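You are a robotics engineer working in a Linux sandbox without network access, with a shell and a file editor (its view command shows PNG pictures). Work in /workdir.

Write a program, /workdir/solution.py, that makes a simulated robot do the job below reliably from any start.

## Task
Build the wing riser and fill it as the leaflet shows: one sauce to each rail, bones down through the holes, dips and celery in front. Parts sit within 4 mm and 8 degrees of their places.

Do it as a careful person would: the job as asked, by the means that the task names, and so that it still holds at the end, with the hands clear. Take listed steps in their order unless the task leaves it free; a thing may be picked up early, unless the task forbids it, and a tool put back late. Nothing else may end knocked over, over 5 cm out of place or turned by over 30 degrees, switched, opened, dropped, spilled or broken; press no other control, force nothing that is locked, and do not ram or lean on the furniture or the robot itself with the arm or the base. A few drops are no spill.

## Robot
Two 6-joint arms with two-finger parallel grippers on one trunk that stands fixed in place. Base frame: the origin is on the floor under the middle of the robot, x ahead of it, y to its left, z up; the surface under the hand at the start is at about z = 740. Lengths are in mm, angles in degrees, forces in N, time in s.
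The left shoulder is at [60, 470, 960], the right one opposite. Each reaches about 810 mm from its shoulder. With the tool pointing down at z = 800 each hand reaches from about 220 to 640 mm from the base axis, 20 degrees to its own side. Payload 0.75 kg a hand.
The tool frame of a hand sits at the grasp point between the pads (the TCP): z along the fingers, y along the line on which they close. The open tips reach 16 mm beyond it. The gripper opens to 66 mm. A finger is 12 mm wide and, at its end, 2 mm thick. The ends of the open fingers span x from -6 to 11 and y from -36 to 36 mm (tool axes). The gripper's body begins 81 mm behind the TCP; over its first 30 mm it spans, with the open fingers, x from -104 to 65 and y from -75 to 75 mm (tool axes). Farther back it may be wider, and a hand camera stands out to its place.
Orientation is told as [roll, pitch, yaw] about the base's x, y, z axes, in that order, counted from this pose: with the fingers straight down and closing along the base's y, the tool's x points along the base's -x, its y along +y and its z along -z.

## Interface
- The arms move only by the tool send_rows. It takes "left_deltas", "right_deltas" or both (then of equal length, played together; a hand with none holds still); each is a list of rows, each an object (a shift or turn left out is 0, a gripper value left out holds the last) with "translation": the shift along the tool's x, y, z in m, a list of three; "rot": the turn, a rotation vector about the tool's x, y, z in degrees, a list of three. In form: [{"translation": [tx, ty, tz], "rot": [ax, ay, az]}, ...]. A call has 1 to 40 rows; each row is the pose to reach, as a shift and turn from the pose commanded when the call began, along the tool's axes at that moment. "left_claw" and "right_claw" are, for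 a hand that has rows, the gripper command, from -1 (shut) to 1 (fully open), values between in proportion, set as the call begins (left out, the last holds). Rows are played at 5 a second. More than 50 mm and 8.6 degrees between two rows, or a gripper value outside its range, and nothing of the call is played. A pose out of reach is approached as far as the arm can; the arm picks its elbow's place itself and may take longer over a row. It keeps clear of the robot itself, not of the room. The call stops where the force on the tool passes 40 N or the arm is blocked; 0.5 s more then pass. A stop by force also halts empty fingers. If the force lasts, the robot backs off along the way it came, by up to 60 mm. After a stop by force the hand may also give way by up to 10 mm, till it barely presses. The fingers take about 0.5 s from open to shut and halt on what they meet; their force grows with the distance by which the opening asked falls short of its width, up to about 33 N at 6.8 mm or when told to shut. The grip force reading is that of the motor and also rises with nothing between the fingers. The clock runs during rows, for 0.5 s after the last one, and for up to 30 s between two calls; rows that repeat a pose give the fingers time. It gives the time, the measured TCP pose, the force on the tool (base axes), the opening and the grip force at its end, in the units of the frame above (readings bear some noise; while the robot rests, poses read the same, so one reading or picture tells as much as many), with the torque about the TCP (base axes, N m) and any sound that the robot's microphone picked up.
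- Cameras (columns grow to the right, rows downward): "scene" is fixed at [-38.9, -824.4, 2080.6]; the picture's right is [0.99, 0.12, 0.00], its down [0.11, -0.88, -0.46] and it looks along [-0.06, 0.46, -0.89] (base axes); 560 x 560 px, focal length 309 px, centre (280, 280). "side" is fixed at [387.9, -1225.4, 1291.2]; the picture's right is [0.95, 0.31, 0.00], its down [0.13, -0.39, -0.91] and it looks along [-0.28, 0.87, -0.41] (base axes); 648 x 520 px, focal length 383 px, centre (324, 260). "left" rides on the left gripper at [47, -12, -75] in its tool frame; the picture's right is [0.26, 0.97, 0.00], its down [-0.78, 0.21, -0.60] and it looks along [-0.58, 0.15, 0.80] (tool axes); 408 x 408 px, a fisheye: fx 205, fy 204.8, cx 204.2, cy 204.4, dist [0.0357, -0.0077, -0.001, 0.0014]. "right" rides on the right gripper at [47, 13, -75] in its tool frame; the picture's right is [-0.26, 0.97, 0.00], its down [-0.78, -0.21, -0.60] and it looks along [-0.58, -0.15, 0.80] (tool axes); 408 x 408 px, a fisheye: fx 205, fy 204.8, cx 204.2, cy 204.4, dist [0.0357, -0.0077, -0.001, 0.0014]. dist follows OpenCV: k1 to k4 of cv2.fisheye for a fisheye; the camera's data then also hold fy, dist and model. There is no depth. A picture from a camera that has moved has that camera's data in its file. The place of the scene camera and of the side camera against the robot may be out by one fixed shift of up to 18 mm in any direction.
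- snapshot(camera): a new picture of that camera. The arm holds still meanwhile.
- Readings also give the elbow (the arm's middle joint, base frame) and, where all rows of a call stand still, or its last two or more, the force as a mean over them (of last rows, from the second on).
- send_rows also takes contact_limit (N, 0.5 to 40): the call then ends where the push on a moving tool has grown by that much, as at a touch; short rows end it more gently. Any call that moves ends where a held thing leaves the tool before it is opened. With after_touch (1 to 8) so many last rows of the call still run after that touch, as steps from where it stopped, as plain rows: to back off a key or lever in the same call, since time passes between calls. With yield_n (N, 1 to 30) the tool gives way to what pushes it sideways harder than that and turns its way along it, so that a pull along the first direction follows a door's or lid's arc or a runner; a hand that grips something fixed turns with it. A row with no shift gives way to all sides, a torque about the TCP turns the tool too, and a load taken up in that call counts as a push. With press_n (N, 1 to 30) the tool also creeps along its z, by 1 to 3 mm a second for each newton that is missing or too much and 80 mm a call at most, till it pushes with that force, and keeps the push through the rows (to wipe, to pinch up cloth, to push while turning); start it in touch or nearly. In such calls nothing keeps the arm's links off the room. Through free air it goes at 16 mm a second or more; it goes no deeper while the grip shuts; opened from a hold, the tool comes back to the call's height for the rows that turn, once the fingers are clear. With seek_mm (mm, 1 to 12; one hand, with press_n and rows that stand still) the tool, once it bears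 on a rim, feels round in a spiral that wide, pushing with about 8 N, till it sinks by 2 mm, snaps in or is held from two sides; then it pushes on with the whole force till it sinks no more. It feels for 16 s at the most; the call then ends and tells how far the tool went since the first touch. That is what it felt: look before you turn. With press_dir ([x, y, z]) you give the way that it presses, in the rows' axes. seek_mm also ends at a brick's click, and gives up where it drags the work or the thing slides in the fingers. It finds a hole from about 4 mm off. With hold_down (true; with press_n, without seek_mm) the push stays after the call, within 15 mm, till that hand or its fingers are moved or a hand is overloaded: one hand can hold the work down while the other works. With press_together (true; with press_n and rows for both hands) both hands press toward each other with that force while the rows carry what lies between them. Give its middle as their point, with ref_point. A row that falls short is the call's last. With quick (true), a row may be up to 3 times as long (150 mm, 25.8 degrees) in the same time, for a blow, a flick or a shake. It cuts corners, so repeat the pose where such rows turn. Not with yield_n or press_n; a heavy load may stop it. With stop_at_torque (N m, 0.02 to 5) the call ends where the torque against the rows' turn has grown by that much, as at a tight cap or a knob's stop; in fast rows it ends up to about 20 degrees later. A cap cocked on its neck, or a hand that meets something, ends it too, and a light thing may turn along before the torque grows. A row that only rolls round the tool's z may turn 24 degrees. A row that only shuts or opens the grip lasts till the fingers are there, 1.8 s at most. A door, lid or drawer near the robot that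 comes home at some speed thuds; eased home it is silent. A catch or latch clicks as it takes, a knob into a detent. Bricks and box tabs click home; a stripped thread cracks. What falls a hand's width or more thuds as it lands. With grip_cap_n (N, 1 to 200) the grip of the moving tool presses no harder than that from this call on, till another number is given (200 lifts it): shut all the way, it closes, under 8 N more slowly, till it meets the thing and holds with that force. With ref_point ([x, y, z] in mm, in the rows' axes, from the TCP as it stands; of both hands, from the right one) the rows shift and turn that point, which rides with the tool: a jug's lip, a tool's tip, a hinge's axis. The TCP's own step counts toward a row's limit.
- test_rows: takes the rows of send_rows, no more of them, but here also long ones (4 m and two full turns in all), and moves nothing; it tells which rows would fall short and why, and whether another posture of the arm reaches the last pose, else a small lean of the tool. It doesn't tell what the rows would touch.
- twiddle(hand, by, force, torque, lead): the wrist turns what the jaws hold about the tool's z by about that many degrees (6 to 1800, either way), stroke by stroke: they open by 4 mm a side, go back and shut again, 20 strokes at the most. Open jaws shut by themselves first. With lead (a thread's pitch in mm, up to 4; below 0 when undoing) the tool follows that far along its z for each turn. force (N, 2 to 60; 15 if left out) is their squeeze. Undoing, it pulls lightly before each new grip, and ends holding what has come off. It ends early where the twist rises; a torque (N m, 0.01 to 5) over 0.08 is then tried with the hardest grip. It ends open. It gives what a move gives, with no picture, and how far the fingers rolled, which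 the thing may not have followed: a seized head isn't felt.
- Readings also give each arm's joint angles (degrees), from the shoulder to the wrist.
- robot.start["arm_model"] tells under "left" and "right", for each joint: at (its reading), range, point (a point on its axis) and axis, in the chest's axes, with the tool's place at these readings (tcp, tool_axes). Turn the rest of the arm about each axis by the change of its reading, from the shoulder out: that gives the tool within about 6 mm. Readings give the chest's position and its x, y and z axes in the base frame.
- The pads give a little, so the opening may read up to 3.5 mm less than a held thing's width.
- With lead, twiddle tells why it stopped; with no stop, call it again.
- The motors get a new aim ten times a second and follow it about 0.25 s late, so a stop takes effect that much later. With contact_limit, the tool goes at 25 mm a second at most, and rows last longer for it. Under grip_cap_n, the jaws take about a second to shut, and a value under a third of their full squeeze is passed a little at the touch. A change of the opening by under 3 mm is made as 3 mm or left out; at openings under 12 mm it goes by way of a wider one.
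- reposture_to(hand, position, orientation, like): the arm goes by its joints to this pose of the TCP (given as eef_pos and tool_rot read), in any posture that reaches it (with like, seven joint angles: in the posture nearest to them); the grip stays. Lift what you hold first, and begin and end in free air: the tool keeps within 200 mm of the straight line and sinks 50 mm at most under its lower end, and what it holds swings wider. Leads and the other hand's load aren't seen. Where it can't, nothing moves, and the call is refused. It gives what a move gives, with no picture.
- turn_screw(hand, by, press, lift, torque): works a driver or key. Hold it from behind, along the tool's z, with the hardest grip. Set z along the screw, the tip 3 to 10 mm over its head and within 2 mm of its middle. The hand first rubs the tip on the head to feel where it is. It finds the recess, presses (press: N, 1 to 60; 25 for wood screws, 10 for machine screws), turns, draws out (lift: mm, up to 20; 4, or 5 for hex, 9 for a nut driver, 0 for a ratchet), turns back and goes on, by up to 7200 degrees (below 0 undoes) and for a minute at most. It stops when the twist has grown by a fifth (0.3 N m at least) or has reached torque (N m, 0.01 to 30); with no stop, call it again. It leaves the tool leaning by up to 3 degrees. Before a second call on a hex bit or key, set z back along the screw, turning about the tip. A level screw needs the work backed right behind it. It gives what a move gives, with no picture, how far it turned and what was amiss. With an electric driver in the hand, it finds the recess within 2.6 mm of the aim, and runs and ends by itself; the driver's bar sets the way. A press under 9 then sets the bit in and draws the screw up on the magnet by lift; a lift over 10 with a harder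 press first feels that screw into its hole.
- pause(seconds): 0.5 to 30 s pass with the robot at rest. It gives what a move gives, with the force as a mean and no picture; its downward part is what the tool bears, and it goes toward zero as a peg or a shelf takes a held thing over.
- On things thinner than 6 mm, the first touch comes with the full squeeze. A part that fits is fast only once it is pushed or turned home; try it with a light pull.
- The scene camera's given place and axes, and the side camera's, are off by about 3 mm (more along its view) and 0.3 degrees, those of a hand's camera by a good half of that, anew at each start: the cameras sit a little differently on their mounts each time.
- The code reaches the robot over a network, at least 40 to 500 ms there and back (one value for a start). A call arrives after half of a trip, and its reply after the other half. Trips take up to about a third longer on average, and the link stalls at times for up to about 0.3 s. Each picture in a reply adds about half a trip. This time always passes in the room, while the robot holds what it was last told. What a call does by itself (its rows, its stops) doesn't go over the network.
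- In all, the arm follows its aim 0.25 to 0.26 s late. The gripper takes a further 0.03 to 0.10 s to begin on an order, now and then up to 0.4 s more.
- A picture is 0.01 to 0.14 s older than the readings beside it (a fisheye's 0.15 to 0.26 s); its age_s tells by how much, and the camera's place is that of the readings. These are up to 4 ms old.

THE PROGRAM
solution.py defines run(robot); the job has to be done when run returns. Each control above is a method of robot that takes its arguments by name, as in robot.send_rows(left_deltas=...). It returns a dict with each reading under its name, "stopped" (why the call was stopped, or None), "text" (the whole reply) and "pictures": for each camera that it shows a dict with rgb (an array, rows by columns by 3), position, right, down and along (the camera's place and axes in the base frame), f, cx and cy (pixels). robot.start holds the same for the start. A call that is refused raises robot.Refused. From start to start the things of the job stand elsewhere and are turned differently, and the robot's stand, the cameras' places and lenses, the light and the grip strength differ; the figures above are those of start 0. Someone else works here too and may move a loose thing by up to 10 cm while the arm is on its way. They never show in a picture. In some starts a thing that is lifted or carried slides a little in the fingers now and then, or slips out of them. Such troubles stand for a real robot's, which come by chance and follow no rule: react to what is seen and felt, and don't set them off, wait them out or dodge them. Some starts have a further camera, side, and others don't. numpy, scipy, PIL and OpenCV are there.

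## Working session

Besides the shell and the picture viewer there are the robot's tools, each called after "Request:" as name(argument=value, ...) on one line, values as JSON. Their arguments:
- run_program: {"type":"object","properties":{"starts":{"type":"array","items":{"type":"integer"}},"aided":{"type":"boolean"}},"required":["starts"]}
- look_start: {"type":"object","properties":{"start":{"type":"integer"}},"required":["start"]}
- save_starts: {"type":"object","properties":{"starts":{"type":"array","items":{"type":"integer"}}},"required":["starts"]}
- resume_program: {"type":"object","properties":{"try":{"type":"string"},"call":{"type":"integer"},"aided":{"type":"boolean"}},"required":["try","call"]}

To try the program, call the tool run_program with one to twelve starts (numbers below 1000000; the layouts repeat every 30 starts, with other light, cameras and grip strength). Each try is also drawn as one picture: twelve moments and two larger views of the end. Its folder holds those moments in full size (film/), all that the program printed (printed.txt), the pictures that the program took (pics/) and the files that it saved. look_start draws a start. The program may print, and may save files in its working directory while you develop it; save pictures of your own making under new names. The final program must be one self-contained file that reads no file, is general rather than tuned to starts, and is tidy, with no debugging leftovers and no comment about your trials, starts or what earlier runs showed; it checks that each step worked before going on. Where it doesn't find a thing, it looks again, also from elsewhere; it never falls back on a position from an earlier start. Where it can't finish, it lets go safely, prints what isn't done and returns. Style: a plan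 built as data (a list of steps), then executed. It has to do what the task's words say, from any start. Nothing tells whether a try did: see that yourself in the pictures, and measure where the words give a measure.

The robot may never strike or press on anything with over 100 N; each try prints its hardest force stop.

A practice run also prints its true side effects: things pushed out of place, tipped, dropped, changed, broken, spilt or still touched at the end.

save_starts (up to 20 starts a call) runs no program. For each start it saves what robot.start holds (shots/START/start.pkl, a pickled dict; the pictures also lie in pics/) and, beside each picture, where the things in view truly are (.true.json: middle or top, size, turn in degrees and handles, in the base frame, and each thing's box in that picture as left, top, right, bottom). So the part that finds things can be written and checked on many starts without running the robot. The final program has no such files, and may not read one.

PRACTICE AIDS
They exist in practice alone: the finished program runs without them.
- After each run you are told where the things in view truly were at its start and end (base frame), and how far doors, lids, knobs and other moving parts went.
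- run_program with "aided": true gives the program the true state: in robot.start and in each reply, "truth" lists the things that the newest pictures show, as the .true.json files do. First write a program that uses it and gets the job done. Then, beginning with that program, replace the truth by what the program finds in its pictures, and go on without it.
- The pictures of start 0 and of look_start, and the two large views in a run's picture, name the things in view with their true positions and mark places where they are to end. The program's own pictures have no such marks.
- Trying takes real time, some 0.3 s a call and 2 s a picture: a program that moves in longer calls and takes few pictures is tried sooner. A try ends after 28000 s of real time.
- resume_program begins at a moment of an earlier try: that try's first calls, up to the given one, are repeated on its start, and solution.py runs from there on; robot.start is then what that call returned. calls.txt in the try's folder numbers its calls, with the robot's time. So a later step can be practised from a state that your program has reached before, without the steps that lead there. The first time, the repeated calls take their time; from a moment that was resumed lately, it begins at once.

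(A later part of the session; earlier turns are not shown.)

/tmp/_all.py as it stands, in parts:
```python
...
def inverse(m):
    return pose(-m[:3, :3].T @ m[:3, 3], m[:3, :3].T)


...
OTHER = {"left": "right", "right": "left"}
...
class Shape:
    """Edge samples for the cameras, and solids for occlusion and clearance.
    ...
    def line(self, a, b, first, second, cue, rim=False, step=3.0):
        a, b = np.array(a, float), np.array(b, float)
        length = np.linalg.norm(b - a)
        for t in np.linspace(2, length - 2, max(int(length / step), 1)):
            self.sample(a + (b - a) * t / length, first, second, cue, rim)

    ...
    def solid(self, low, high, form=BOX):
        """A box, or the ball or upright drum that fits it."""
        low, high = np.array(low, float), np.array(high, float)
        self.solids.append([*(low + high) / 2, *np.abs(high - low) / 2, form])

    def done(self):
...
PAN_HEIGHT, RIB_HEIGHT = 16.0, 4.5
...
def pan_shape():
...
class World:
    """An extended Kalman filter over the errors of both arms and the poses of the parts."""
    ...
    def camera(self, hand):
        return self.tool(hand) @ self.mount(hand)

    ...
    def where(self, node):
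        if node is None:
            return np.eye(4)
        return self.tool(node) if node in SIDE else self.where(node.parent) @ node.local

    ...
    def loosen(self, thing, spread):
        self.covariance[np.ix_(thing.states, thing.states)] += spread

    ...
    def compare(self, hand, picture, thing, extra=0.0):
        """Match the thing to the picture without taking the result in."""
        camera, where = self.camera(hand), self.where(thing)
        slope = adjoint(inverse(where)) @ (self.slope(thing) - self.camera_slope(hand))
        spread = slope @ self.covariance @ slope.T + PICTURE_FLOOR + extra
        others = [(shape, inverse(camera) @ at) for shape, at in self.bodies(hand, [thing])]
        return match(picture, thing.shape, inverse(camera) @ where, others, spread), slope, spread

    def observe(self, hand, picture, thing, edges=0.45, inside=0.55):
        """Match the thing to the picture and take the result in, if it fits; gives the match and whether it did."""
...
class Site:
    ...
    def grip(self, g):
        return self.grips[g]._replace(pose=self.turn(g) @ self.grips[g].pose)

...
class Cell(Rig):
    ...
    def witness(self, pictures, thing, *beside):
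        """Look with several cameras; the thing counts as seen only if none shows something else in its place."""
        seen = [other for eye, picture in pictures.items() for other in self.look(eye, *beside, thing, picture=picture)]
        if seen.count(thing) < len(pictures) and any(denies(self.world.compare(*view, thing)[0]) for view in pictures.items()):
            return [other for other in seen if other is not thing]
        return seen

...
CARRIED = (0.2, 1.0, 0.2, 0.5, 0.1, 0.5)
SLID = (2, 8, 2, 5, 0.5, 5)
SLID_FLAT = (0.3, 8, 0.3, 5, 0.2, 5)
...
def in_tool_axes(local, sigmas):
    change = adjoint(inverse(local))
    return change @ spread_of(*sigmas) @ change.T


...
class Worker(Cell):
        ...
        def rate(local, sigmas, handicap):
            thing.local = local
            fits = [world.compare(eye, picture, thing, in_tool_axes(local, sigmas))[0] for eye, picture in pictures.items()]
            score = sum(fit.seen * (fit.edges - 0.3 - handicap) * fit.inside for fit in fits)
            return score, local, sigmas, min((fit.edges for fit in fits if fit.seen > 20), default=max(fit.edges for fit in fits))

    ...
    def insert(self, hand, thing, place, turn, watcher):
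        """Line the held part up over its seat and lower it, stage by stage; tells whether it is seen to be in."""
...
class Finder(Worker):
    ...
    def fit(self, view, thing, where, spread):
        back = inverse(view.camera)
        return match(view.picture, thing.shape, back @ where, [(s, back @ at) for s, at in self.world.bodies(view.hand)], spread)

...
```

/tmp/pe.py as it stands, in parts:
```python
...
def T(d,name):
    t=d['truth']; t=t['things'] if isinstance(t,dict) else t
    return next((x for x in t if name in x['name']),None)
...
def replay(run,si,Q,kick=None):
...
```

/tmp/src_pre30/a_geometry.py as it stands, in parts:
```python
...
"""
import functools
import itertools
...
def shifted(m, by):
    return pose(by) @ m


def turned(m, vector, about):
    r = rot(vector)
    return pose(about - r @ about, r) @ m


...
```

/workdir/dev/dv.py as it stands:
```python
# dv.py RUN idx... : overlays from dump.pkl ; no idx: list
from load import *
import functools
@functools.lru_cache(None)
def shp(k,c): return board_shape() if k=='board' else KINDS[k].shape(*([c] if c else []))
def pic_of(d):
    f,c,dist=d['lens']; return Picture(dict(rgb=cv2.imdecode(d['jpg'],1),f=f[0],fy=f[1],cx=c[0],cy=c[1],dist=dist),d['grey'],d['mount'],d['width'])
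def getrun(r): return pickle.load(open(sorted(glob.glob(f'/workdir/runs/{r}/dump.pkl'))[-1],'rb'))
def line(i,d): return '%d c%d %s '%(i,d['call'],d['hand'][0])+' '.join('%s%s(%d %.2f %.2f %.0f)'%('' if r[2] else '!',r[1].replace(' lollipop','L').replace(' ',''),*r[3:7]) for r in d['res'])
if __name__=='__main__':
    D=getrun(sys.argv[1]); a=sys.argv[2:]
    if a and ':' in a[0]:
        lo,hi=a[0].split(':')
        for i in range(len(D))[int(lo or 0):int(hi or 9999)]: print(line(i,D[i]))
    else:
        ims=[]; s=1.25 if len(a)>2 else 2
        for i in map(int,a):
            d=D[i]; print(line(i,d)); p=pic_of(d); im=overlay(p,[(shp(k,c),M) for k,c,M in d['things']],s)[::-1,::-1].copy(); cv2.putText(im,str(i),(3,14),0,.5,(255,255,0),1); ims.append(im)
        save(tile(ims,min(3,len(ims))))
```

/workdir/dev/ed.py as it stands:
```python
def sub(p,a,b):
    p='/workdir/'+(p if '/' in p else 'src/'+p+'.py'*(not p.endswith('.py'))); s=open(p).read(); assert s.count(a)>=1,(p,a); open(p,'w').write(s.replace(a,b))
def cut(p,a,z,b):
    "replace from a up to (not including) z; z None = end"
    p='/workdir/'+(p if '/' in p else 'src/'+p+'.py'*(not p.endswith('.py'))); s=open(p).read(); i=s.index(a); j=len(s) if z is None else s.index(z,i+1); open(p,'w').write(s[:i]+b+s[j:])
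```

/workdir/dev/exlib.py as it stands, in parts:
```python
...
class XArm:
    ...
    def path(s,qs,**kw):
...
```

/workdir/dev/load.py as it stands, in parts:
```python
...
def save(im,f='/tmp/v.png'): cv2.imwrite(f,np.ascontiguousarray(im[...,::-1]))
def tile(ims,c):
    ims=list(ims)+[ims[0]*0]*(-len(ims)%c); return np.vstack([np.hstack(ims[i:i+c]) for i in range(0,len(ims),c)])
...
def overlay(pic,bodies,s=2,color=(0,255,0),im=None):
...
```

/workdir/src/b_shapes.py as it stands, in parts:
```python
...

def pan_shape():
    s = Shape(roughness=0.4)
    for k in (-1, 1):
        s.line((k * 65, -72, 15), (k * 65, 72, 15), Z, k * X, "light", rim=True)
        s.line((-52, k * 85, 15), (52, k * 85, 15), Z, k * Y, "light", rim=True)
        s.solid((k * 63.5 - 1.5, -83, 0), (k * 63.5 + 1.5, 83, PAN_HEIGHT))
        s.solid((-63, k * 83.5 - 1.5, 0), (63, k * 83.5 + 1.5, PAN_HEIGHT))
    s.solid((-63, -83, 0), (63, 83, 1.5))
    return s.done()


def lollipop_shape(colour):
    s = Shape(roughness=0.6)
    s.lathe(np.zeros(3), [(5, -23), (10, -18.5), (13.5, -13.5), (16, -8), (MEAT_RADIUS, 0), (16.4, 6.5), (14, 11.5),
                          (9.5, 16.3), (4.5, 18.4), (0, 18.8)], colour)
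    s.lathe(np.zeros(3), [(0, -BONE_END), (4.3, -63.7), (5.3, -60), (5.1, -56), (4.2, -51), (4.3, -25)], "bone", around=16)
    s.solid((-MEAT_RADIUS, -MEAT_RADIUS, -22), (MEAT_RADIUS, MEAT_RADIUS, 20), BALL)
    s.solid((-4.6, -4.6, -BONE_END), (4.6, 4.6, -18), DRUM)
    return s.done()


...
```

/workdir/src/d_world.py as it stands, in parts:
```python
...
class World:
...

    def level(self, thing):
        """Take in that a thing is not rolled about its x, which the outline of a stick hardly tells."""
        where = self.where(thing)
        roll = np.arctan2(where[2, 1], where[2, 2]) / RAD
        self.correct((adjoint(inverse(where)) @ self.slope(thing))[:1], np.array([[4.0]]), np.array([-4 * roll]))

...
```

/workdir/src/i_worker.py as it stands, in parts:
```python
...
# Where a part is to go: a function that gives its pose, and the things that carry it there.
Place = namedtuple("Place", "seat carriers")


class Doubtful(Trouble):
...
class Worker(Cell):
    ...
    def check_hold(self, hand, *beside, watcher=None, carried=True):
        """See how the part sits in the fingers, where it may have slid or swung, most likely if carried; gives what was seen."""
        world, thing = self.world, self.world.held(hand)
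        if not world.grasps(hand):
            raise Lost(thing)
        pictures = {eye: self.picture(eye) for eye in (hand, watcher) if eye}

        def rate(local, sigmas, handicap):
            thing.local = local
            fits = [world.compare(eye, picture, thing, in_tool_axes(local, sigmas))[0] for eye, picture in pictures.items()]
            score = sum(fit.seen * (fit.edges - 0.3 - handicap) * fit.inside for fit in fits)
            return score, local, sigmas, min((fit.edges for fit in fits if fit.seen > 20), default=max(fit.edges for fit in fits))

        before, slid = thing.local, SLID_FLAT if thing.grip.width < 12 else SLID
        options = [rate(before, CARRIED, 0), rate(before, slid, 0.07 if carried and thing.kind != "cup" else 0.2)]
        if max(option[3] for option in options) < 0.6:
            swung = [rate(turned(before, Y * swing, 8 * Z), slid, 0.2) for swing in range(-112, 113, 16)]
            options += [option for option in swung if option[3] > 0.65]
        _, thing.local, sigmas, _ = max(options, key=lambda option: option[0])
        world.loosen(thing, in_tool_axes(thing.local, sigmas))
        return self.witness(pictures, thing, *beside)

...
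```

View /tmp/v.png

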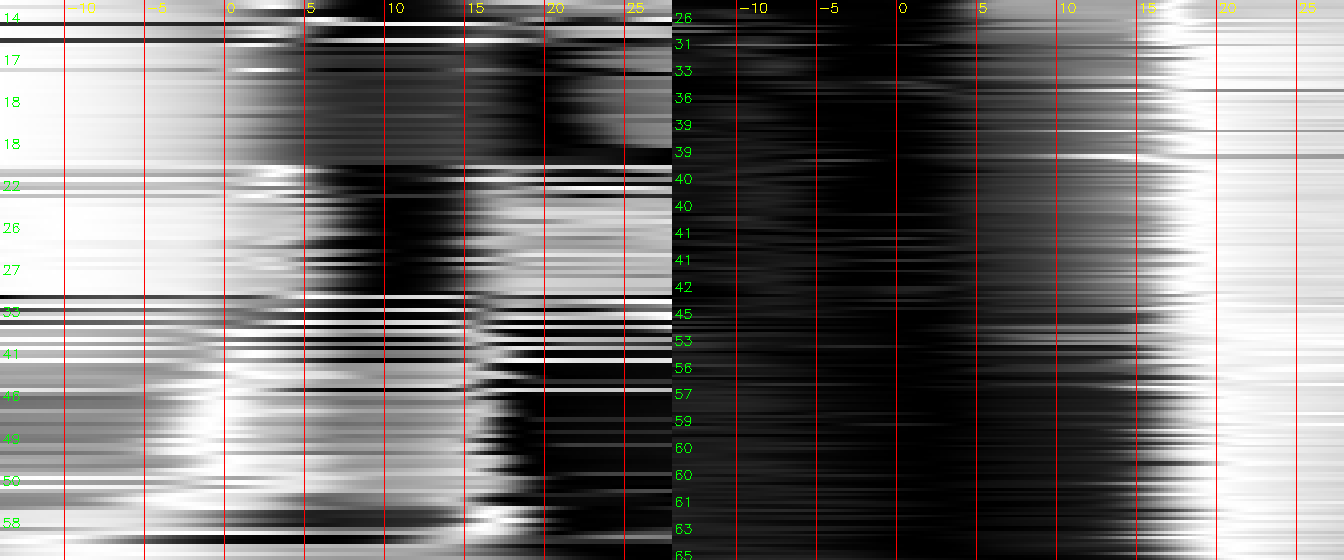

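```bash
cd /workdir; python3 - <<'E'
import sys; sys.path.insert(0,'dev')
from ed import *
cut('b_shapes','def pan_shape','def lollipop_shape','''def pan_shape():
    """Its bright steel shows a rim and a bottom edge on the near walls, and a rim and the floor's end on the far ones."""
    s = Shape(roughness=0.4)
    for k, (axis, across, along) in itertools.product((-1, 1), [(X, 65, 72 * Y), (Y, 85, 52 * X)]):
        out = k * axis
        for inset, z, first, second, cue, step in [(0, 15, out + Z, out - Z, "light", 3), (0.3, 3, out, -Z, "light", 6),
                                                   (0.5, 15.5, -out, Z, "any", 3), (3, 6, -out, Z, "light", 6)]:
            middle = (across - inset) * out + z * Z
            s.line(middle - along, middle + along, first, second, cue, rim=True, step=step)
        s.solid((across - 3) * out - (148 - across) * (X + Y - axis), across * out + (148 - across) * (X + Y - axis) + PAN_HEIGHT * Z)
    s.solid((-63, -83, 0), (63, 83, 1.5))
    return s.done()


''')
E
cd /tmp; (python3 pe.py > pe1.txt &  python3 pe.py kick > pe2.txt; wait); cat pe1.txt; cut -c1-110 pe2.txt
```

```text
025_start132 3 -0.2 -1.7 -0.7 t-0.0 s1 | 0.1 -1.8 -0.9 t-0.1 s2 | 0.1 -2.5 -0.6 t0.4 s2 | 0.1 -2.5 -0.3 t1.2 s2
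025_start133 3 -1.1 -2.0 -0.3 t-1.0 s1 | 0.2 -1.9 0.2 t-0.3 s2 | -0.0 -2.2 0.3 t-0.5 s2 | -0.0 -2.4 0.5 t-0.4 s2
025_start142 3 -0.3 -8.5 -2.9 t0.7 s2 | -0.8 -8.1 -2.2 t0.6 s2 | -0.0 -7.9 -2.2 t0.9 s2 | -0.1 -8.0 -2.6 t0.8 s2
025_start149 16 -1.7 -4.0 -10.9 t0.2 s1
026_start124 13 -0.7 -2.8 8.3 t-2.3 s1 | -0.7 -3.1 9.8 t0.3 s1 | 0.1 -7.1 14.2 t2.3 s1 | 0.6 -7.1 14.4 t1.7 s1
026_start135 4 0.1 -2.5 -0.8 t-0.2 s2 | 0.0 -2.2 -1.0 t0.3 s2 | -0.3 -2.0 -1.1 t-0.3 s2 | -0.2 -1.3 -0.8 t0.1 s2
026_start137 5 0.3 -1.9 0.0 t-0.2 s2 | -0.0 -1.9 -0.2 t1.2 s2 | 0.1 -1.7 -0.9 t1.0 s2 | -0.2 -2.0 0.1 t-0.3 s2
026_start149 3 -0.0 -1.9 -0.4 t0.1 s2 | -0.5 -2.6 -1.1 t-1.4 s1 | -0.3 -1.8 -1.3 t-1.6 s1 | -0.7 -1.5 -0.9 t-1.5 s1
027_start137 5 -0.4 -2.4 0.0 t0.1 s2 | 0.4 -2.2 -0.7 t0.6 s2 | 0.3 -1.6 0.0 t-0.7 s2 | 0.2 -1.7 -0.3 t0.9 s2
027_start16 4 -0.1 0.4 -9.6 t-7.5 s1 | -0.7 -1.4 -14.3 t-2.5 s1 | -0.8 -0.8 -13.4 t-2.0 s1 | -0.3 -1.2 -10.9 t-1.3 s1
029_start152 3 0.5 2.2 -3.4 t-4.7 s1 | 0.2 -0.9 -6.3 t-0.5 s1 | 0.8 -3.0 -4.0 t-0.6 s2 | 0.9 -2.8 -2.2 t-1.6 s1
029_start154 3 -6.8 0.9 -3.2 t11.0 s1 | -5.6 -0.3 -4.0 t11.8 s2 | -5.7 0.5 -4.5 t11.3 s2 | 0.5 -0.6 0.6 t-0.1 s2
029_start170 3 0.1 -3.2 -1.0 t-0.7 s2 | -0.4 -2.8 -1.1 t-1.3 s2 | -0.6 -2.8 -0.8 t-0.9 s2 | -0.3 -2.6 -0.7 t-1.5 s2
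029_start170 7 -1.1 -3.8 -12.3 t-0.5 s1 | -0.7 -3.6 -11.3 t-0.6 s2 | -0.6 -6.3 -10.7 t0.6 s2 | -0.8 -5.5 -10.1 t-0.4 s1
029_start174 7 -1.7 6.7 -10.5 t-0.1 s1 | -2.4 5.3 -11.7 t1.2 s2 | -1.2 6.7 -9.9 t0.9 s1 | -1.2 7.6 -10.0 t0.5 s1
029_start174 18 -1.3 -7.5 -8.4 t-0.0 s1 | -2.2 -6.8 -12.1 t0.9 s2 | -1.2 -6.8 -11.6 t1.5 s2 | -1.3 -6.4 -11.4 t1.4 s2
57 290 mean [-0.03 -1.06 -1.11  0.26  1.82] rms [0.88 2.42 4.1  1.63 1.86]
025_start121 3 -0.4 4.2 -6.9 t-1.9 s1 | -0.3 1.5 -8.7 t9.4 s1 | -0.3 2.2 -8.9 t9.2 s1 | -0.8 3.0 -7.6 t9.9 s1
025_start132 3 -0.2 -1.9 -0.7 t0.0 s1 | 0.1 -1.8 -0.9 t-0.1 s2 | 0.1 -2.5 -0.6 t0.4 s2 | 0.1 -2.5 -0.3 t1.2 s2
025_start133 3 -1.2 -2.6 -0.4 t-1.3 s1 | 0.2 -2.0 0.2 t-0.3 s2 | -0.0 -2.2 0.3 t-0.5 s2 | -0.0 -2.4 0.4 t-0.4 
025_start135 3 -0.5 12.2 -2.7 t-2.3 s2 | -0.8 -0.2 0.3 t-0.2 s2 | -0.7 -0.2 0.3 t0.8 s2 | -0.7 0.6 -0.5 t0.7 s
025_start142 3 -0.1 -11.3 6.7 t9.6 s0 | -0.7 -11.0 7.4 t8.0 s0 | 0.3 -7.2 -3.1 t1.3 s2 | -0.1 -7.4 -3.3 t1.1 s
025_start149 16 -1.5 -8.9 -10.2 t1.0 s1
026_start124 3 -7.9 0.5 6.1 t1.6 s1
026_start124 6 -2.7 0.4 -0.7 t3.8 s1 | -0.6 -0.1 -0.9 t0.4 s2 | -0.4 -0.2 -1.1 t1.0 s2 | -0.3 0.3 -0.9 t0.3 s2
026_start124 13 -0.5 -3.9 10.5 t-0.9 s1 | -0.5 -3.6 11.4 t1.2 s1 | 1.3 -8.5 23.7 t6.9 s1 | 1.8 -8.3 23.4 t6.3 
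026_start135 4 0.1 -2.6 -0.8 t-0.1 s2 | 0.0 -2.2 -0.8 t0.4 s2 | -0.3 -1.9 -1.0 t-0.3 s2 | -0.2 -1.2 -0.8 t0.1 
026_start135 7 -0.6 1.6 4.7 t0.3 s0 | -0.1 0.4 0.7 t-0.4 s2 | -0.1 0.9 -0.1 t0.7 s2 | 0.6 0.1 -0.6 t-0.3 s2
026_start137 5 0.4 -2.0 0.0 t0.0 s2 | 0.0 -2.0 -0.2 t1.3 s2 | 0.2 -1.7 -0.9 t1.1 s2 | -0.2 -2.1 0.1 t-0.2 s2
026_start137 8 -0.0 -2.6 -0.7 t0.4 s2 | -0.1 -2.8 -1.1 t-0.3 s2 | -0.5 -2.5 -0.5 t-0.3 s2 | -0.7 -0.1 0.3 t-0.
026_start137 11 -0.1 -2.7 -1.1 t0.4 s2 | -0.4 -2.3 0.2 t-0.1 s2 | -0.6 -2.3 -0.2 t0.8 s2 | -0.0 -2.1 -0.2 t0.6
026_start149 3 0.0 -1.8 -0.2 t0.4 s2 | -0.3 -1.7 -2.3 t-2.0 s2 | -0.1 -1.5 -2.2 t-1.9 s1 | -0.5 -1.1 -2.0 t-1.
027_start129 3 -0.1 -1.7 -0.5 t0.7 s2 | 0.7 -1.8 -0.5 t-0.5 s2 | 0.6 -2.0 -0.5 t0.8 s2 | 0.2 -1.7 0.2 t-1.1 s2
027_start137 5 -0.4 -2.4 0.1 t0.3 s2 | 0.4 -2.1 -0.7 t0.7 s2 | 0.3 -1.5 0.2 t-0.6 s2 | 0.1 -1.6 -0.2 t0.9 s2
027_start16 4 0.5 1.8 -8.7 t-8.5 s1 | -0.0 1.3 -10.1 t-3.6 s1 | -0.2 1.1 -8.8 t-3.4 s0 | -0.1 4.0 -4.9 t-4.0 s
029_start152 3 -0.0 -6.7 -7.5 t-4.5 s1 | -0.4 -3.6 -4.7 t-2.2 s2 | 0.6 -3.6 -3.0 t0.7 s1 | 0.9 -4.2 -3.0 t-0.4
029_start154 3 -6.8 1.0 -3.1 t10.9 s1 | -5.1 -0.3 -3.8 t10.9 s1 | 0.4 0.3 -0.0 t-0.7 s2 | 1.0 -0.6 0.7 t0.0 s2
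029_start170 7 -0.6 2.0 1.5 t-6.6 s1 | 0.2 1.8 -0.3 t-7.1 s1 | 0.1 2.4 -1.8 t-4.3 s1 | 0.1 3.1 -1.1 t-3.8 s1
029_start174 7 -2.6 7.4 -11.2 t-0.4 s2 | -2.4 7.1 -12.9 t0.8 s2 | -1.1 8.0 -9.8 t0.0 s1 | -1.7 7.8 -10.4 t-0.2
029_start174 18 -1.5 -8.0 -9.9 t0.2 s1 | -2.2 -6.9 -12.3 t0.9 s2 | -1.3 -6.7 -11.7 t1.6 s2 | -1.4 -6.4 -11.3 t
57 290 mean [-0.04 -0.87 -0.76  0.38  1.78] rms [0.97 2.75 4.29 2.22 1.83]
```

```bash
cd /tmp; cat > /tmp/po.py <<'E'
from pe import *
ims=[]; sh=pan_shape(); LOG=[]
_o=World.observe
def ob(s,h,p,t,*a,**k):
    r=_o(s,h,p,t,*a,**k)
    if t.kind=='pan': LOG.append((h,p,s,t,'%d %.2f m%.0f %s'%(r[0].seen,r[0].edges,r[0].misfit,r[1])))
    return r
World.observe=ob
for a in sys.argv[1:]:
    r,s,k=a.split(':'); run,si,Q=[c for c in C if c[0]==r and c[1]==int(s)][0]
    LOG.clear(); o=replay(run,si,Q[:int(k)+2]); print(a,o[-1],[l[4] for l in LOG],T(Q[int(k)],'pan')['tilt'])
    for h in (LOG[0][0],OTHER[LOG[0][0]]):
        h,p,W,t,_=[l for l in LOG if l[0]==h][-1]
        ims.append(overlay(p,[(t.shape,inverse(W.camera(h))@W.where(t))],1.6,(255,0,0))[::-1,::-1][170:,20:-20])
save(tile(ims[0::2]+ims[1::2],len(ims)//2))
E
python3 po.py 025_start142:3:2 029_start174:7:2 026_start124:13:2
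```

```text
025_start142:3:2 [-0.81 -8.06 -2.18  0.65  2.  ] ['86 0.86 m2 True', '150 0.58 m18 True', '86 0.81 m2 True', '150 0.67 m10 True'] 4
029_start174:7:2 [ -2.41   5.27 -11.7    1.21   2.  ] ['106 0.88 m7 True', '136 0.60 m29 False', '96 0.66 m1 True', '134 0.59 m14 True'] 1
026_start124:13:2 [-0.73 -3.14  9.79  0.29  1.  ] ['119 0.71 m8 True', '163 0.41 m3 False', '120 0.67 m2 True', '153 0.33 m3 False'] 4
```

View /tmp/v.png

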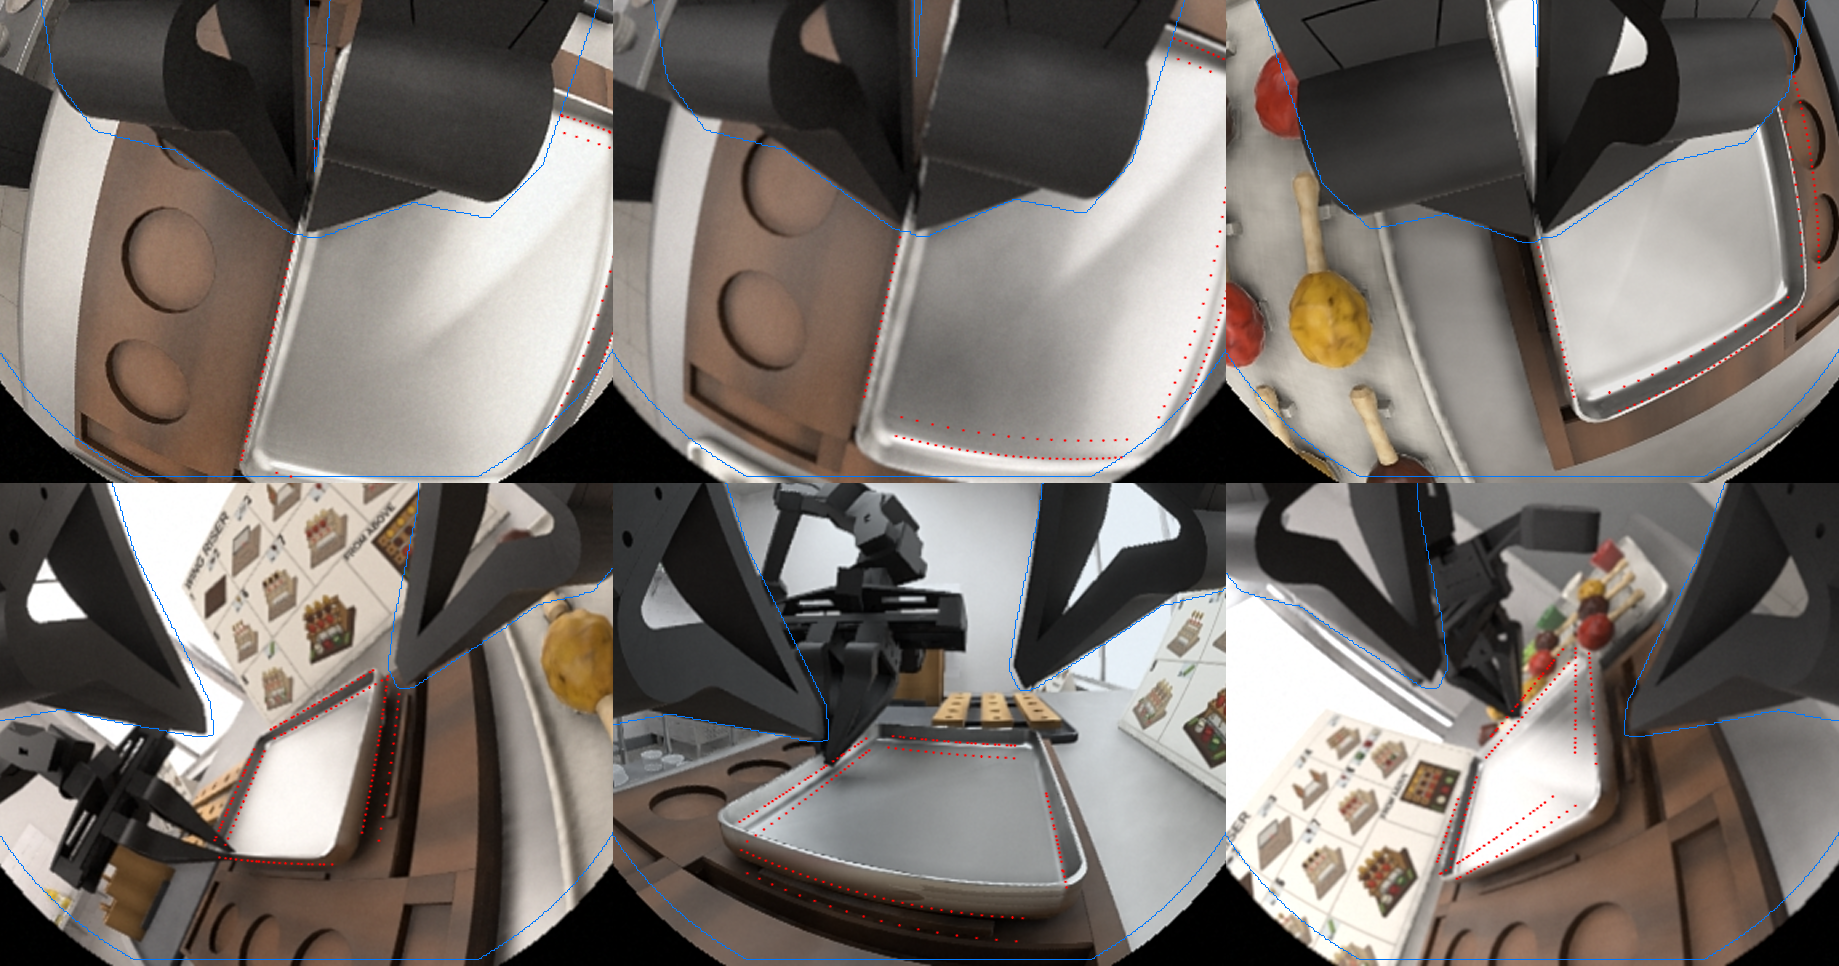

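```bash
cd /workdir; head -30 src/a_geometry.py; python3 - <<'E'
import sys; sys.path.insert(0,'dev')
from ed import *
sub('b_shapes','(0, 15, out + Z','(0, 16, out + Z'); sub('b_shapes','(0.5, 15.5, -out','(0.5, 16, -out')
sub('a_geometry','import functools','import contextlib\nimport functools')
sub('d_world','''    def level(self, thing):''','''    @contextlib.contextmanager
    def trial(self):
        """Whatever is taken in meanwhile is forgotten afterwards."""
        errors = {hand: error.copy() for hand, error in self.errors.items()}
        covariance, poses = self.covariance.copy(), [thing.local for thing in self.things]
        yield
        self.errors, self.covariance = errors, covariance
        for thing, local in zip(self.things, poses):
            thing.local = local

    def level(self, thing):''')
cut('i_worker','        def rate(local, sigmas, handicap):','        return self.witness(pictures, thing, *beside)','''        def rate(local, sigmas, handicap, eyes=tuple(pictures)):
            """How well the pictures agree on the part if it sits about so in the fingers."""
            with world.trial():
                thing.local = local
                world.loosen(thing, in_tool_axes(local, sigmas))
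                for eye in eyes:
                    world.observe(eye, pictures[eye], thing, edges=0.3)
                fits = [world.compare(eye, picture, thing)[0] for eye, picture in pictures.items()]
                score = sum(fit.seen * (fit.edges - 0.3 - handicap) * fit.inside for fit in fits)
                worst = min((fit.edges for fit in fits if fit.seen > 20), default=max(fit.edges for fit in fits))
                return Seating(score, worst, thing.local)

        before, slid = thing.local, SLID_FLAT if thing.grip.width < 12 else SLID
        handicap = 0.07 if carried and thing.kind != "cup" else 0.15
        with world.trial():
            for (eye, picture), other in itertools.product(pictures.items(), beside):
                world.observe(eye, picture, other)
            options = [rate(before, CARRIED, 0)]
            options += [rate(before, slid, handicap, eyes) for eyes in itertools.permutations(pictures)]
            if thing.kind == "pan" and max(options).edges < 0.8:
                options += [rate(shifted(turned(before, Y * swing, 8 * Z), (x, 0, z)), np.divide(slid, 2), handicap, tuple(pictures)[::-1])
                            for swing, x, z in itertools.product((-10, 0, 10), (-7, 0, 7), (-7, 0, 7))]
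            if max(option.edges for option in options) < 0.6:
                swung = [rate(turned(before, Y * swing, 8 * Z), slid, 0.2) for swing in range(-112, 113, 16)]
                options += [option for option in swung if option.edges > 0.65]
        best = max(options, key=lambda option: option.score)
        if best is not options[0]:
            thing.local = best.local
        world.loosen(thing, in_tool_axes(thing.local, CARRIED if best is options[0] else np.divide(slid, 3)))
''')
sub('i_worker','max(options).edges','max(options, key=lambda option: option.score).edges')
sub('i_worker','''Place = namedtuple("Place", "seat carriers")
''','''Place = namedtuple("Place", "seat carriers")
Seating = namedtuple("Seating", "score edges local")
''')
E
cd /tmp; time (python3 pe.py > pe1.txt &  python3 pe.py kick > pe2.txt; wait); cat pe1.txt; cut -c1-110 pe2.txt
```

```text
"""Build the wing riser and fill it as the leaflet shows.

The hand cameras match models of the parts to their pictures.  One Kalman filter holds
the poses of the parts together with the errors of both arms, so every picture also
calibrates the arm that took it.  Lengths are in mm, angles in degrees.
"""
import functools
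import itertools
from collections import namedtuple

import cv2
import numpy as np
from scipy.spatial.transform import Rotation

# ---------------------------------------------------------------- geometry

X, Y, Z = np.eye(3)
RAD = np.pi / 180
TABLE = 740.0
AROUND = np.array([0 * X, 11 * X, -11 * X, 11 * Y, -11 * Y])


def unit(v):
    v = np.asarray(v, float)
    return v / (np.linalg.norm(v, axis=-1, keepdims=True) + 1e-12)


def skew(v):
    return np.array([[0, -v[2], v[1]], [v[2], 0, -v[0]], [-v[1], v[0], 0]])

025_start129 3 -0.4 -2.7 -0.8 t-0.3 s1 | 0.2 -2.2 -1.1 t0.9 s2 | 0.3 -2.1 -0.9 t1.1 s2 | 0.4 -2.0 -1.4 t-0.4 s2
025_start132 3 -0.2 -1.8 -1.2 t-0.2 s1 | 0.2 -2.1 -1.7 t-0.2 s2 | 0.1 -2.8 -1.3 t0.5 s2 | 0.1 -2.8 -1.0 t1.2 s2
027_start129 3 0.0 -2.2 -1.2 t0.5 s2 | 0.8 -2.3 -1.2 t-0.7 s2 | 0.7 -2.5 -1.2 t1.0 s2 | 0.2 -2.1 -0.4 t-0.8 s2
027_start137 5 -0.3 -2.7 -0.6 t0.0 s2 | 0.5 -2.5 -1.4 t0.3 s2 | 0.4 -1.9 -0.5 t-0.7 s2 | 0.2 -1.8 -1.0 t0.7 s2
027_start16 4 -0.2 0.6 -9.6 t-7.2 s1 | -0.8 -1.1 -14.6 t-2.6 s1 | -0.8 -0.6 -13.9 t-2.0 s1 | -0.5 -1.4 -11.5 t-1.5 s1
029_start152 3 -0.1 -7.2 -7.1 t-3.9 s1 | -1.1 -10.8 -1.2 t1.3 s0 | -0.3 -12.4 -0.9 t0.0 s1 | 0.3 -10.7 1.3 t7.6 s0
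029_start154 3 -7.5 1.1 -3.7 t12.4 s1 | -5.6 -0.1 -4.2 t12.1 s2 | 0.0 0.2 0.0 t-1.2 s2 | 0.9 -0.6 0.7 t-0.5 s2
57 290 mean [ 0.17 -0.44 -0.83  0.16  1.9 ] rms [0.82 1.49 1.8  1.36 1.93]
025_start129 3 0.3 -2.5 -0.7 t0.0 s2 | 0.4 -2.1 -1.0 t1.0 s2 | 0.4 -2.0 -0.9 t1.0 s2 | 0.5 -2.0 -1.3 t-0.5 s2
025_start133 3 -0.2 -2.2 -0.5 t-0.3 s2 | 0.5 -2.2 -0.4 t-0.1 s2 | 0.3 -2.4 -0.2 t-0.4 s2 | 0.2 -2.5 -0.1 t-0.3
026_start124 6 -2.8 0.4 -1.2 t3.8 s1 | -0.6 0.1 -1.4 t0.2 s2 | -0.4 -0.0 -1.5 t0.9 s2 | -0.3 0.4 -1.4 t0.1 s2
026_start124 13 -0.5 -3.2 9.7 t-1.1 s1 | -0.7 -10.6 -3.3 t-1.5 s2 | 0.3 2.3 -3.5 t-0.9 s2 | 0.7 2.7 -3.5 t-1.4
026_start135 7 -0.6 1.6 4.7 t0.3 s0 | -0.4 1.2 5.5 t1.0 s0 | -0.2 0.1 1.0 t1.2 s2 | 0.6 -0.9 -0.2 t-0.2 s2
027_start129 3 0.0 -0.6 -0.7 t1.0 s2 | 0.9 -0.3 -1.1 t0.4 s2 | 1.0 -0.5 -1.2 t0.8 s2 | 0.5 -0.4 -0.3 t-0.2 s2
027_start16 4 0.0 4.3 -6.3 t-4.4 s2 | 0.4 -0.3 -1.7 t-0.6 s1 | 0.6 0.5 -0.3 t0.3 s2 | 0.5 0.1 -0.4 t-0.4 s2
029_start152 3 1.1 11.2 2.3 t0.7 s0 | -0.3 -2.5 -3.3 t-1.9 s1 | 1.0 -2.3 -0.3 t0.1 s0 | 1.4 -3.4 1.7 t0.1 s0
029_start154 3 -7.4 1.0 -3.7 t12.2 s1 | -5.6 -0.1 -3.7 t11.6 s2 | 0.1 0.2 0.1 t-1.2 s2 | 0.9 -0.6 0.8 t-0.5 s2
029_start166 5 -0.5 -1.0 -6.3 t5.0 s1 | 0.3 0.4 -0.5 t-0.3 s2 | 0.8 -0.1 -0.5 t0.1 s2 | 1.1 0.5 -0.6 t0.2 s2
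029_start170 7 -0.8 14.7 0.8 t-2.5 s1 | 0.5 9.8 -0.4 t-2.7 s2 | 0.4 8.0 0.6 t-0.6 s2 | 0.4 8.8 1.5 t-0.6 s2
57 290 mean [ 0.2   0.01 -0.65  0.27  1.89] rms [0.85 1.88 1.39 1.65 1.93]
real	6m10.411s
user	11m7.508s
sys	0m5.303s
```

```bash
cd /tmp; python3 po.py 027_start16:4:2 029_start152:3:2 029_start154:3:0 | cut -c1-60
```

```text
027_start16:4:2 [ -0.78  -1.15 -14.63  -2.6    1.  ] ['134 0
029_start152:3:2 [ -1.12 -10.76  -1.24   1.25   0.  ] ['159 
029_start154:3:0 [-7.53  1.05 -3.75 12.39  1.  ] ['93 0.54 m
```

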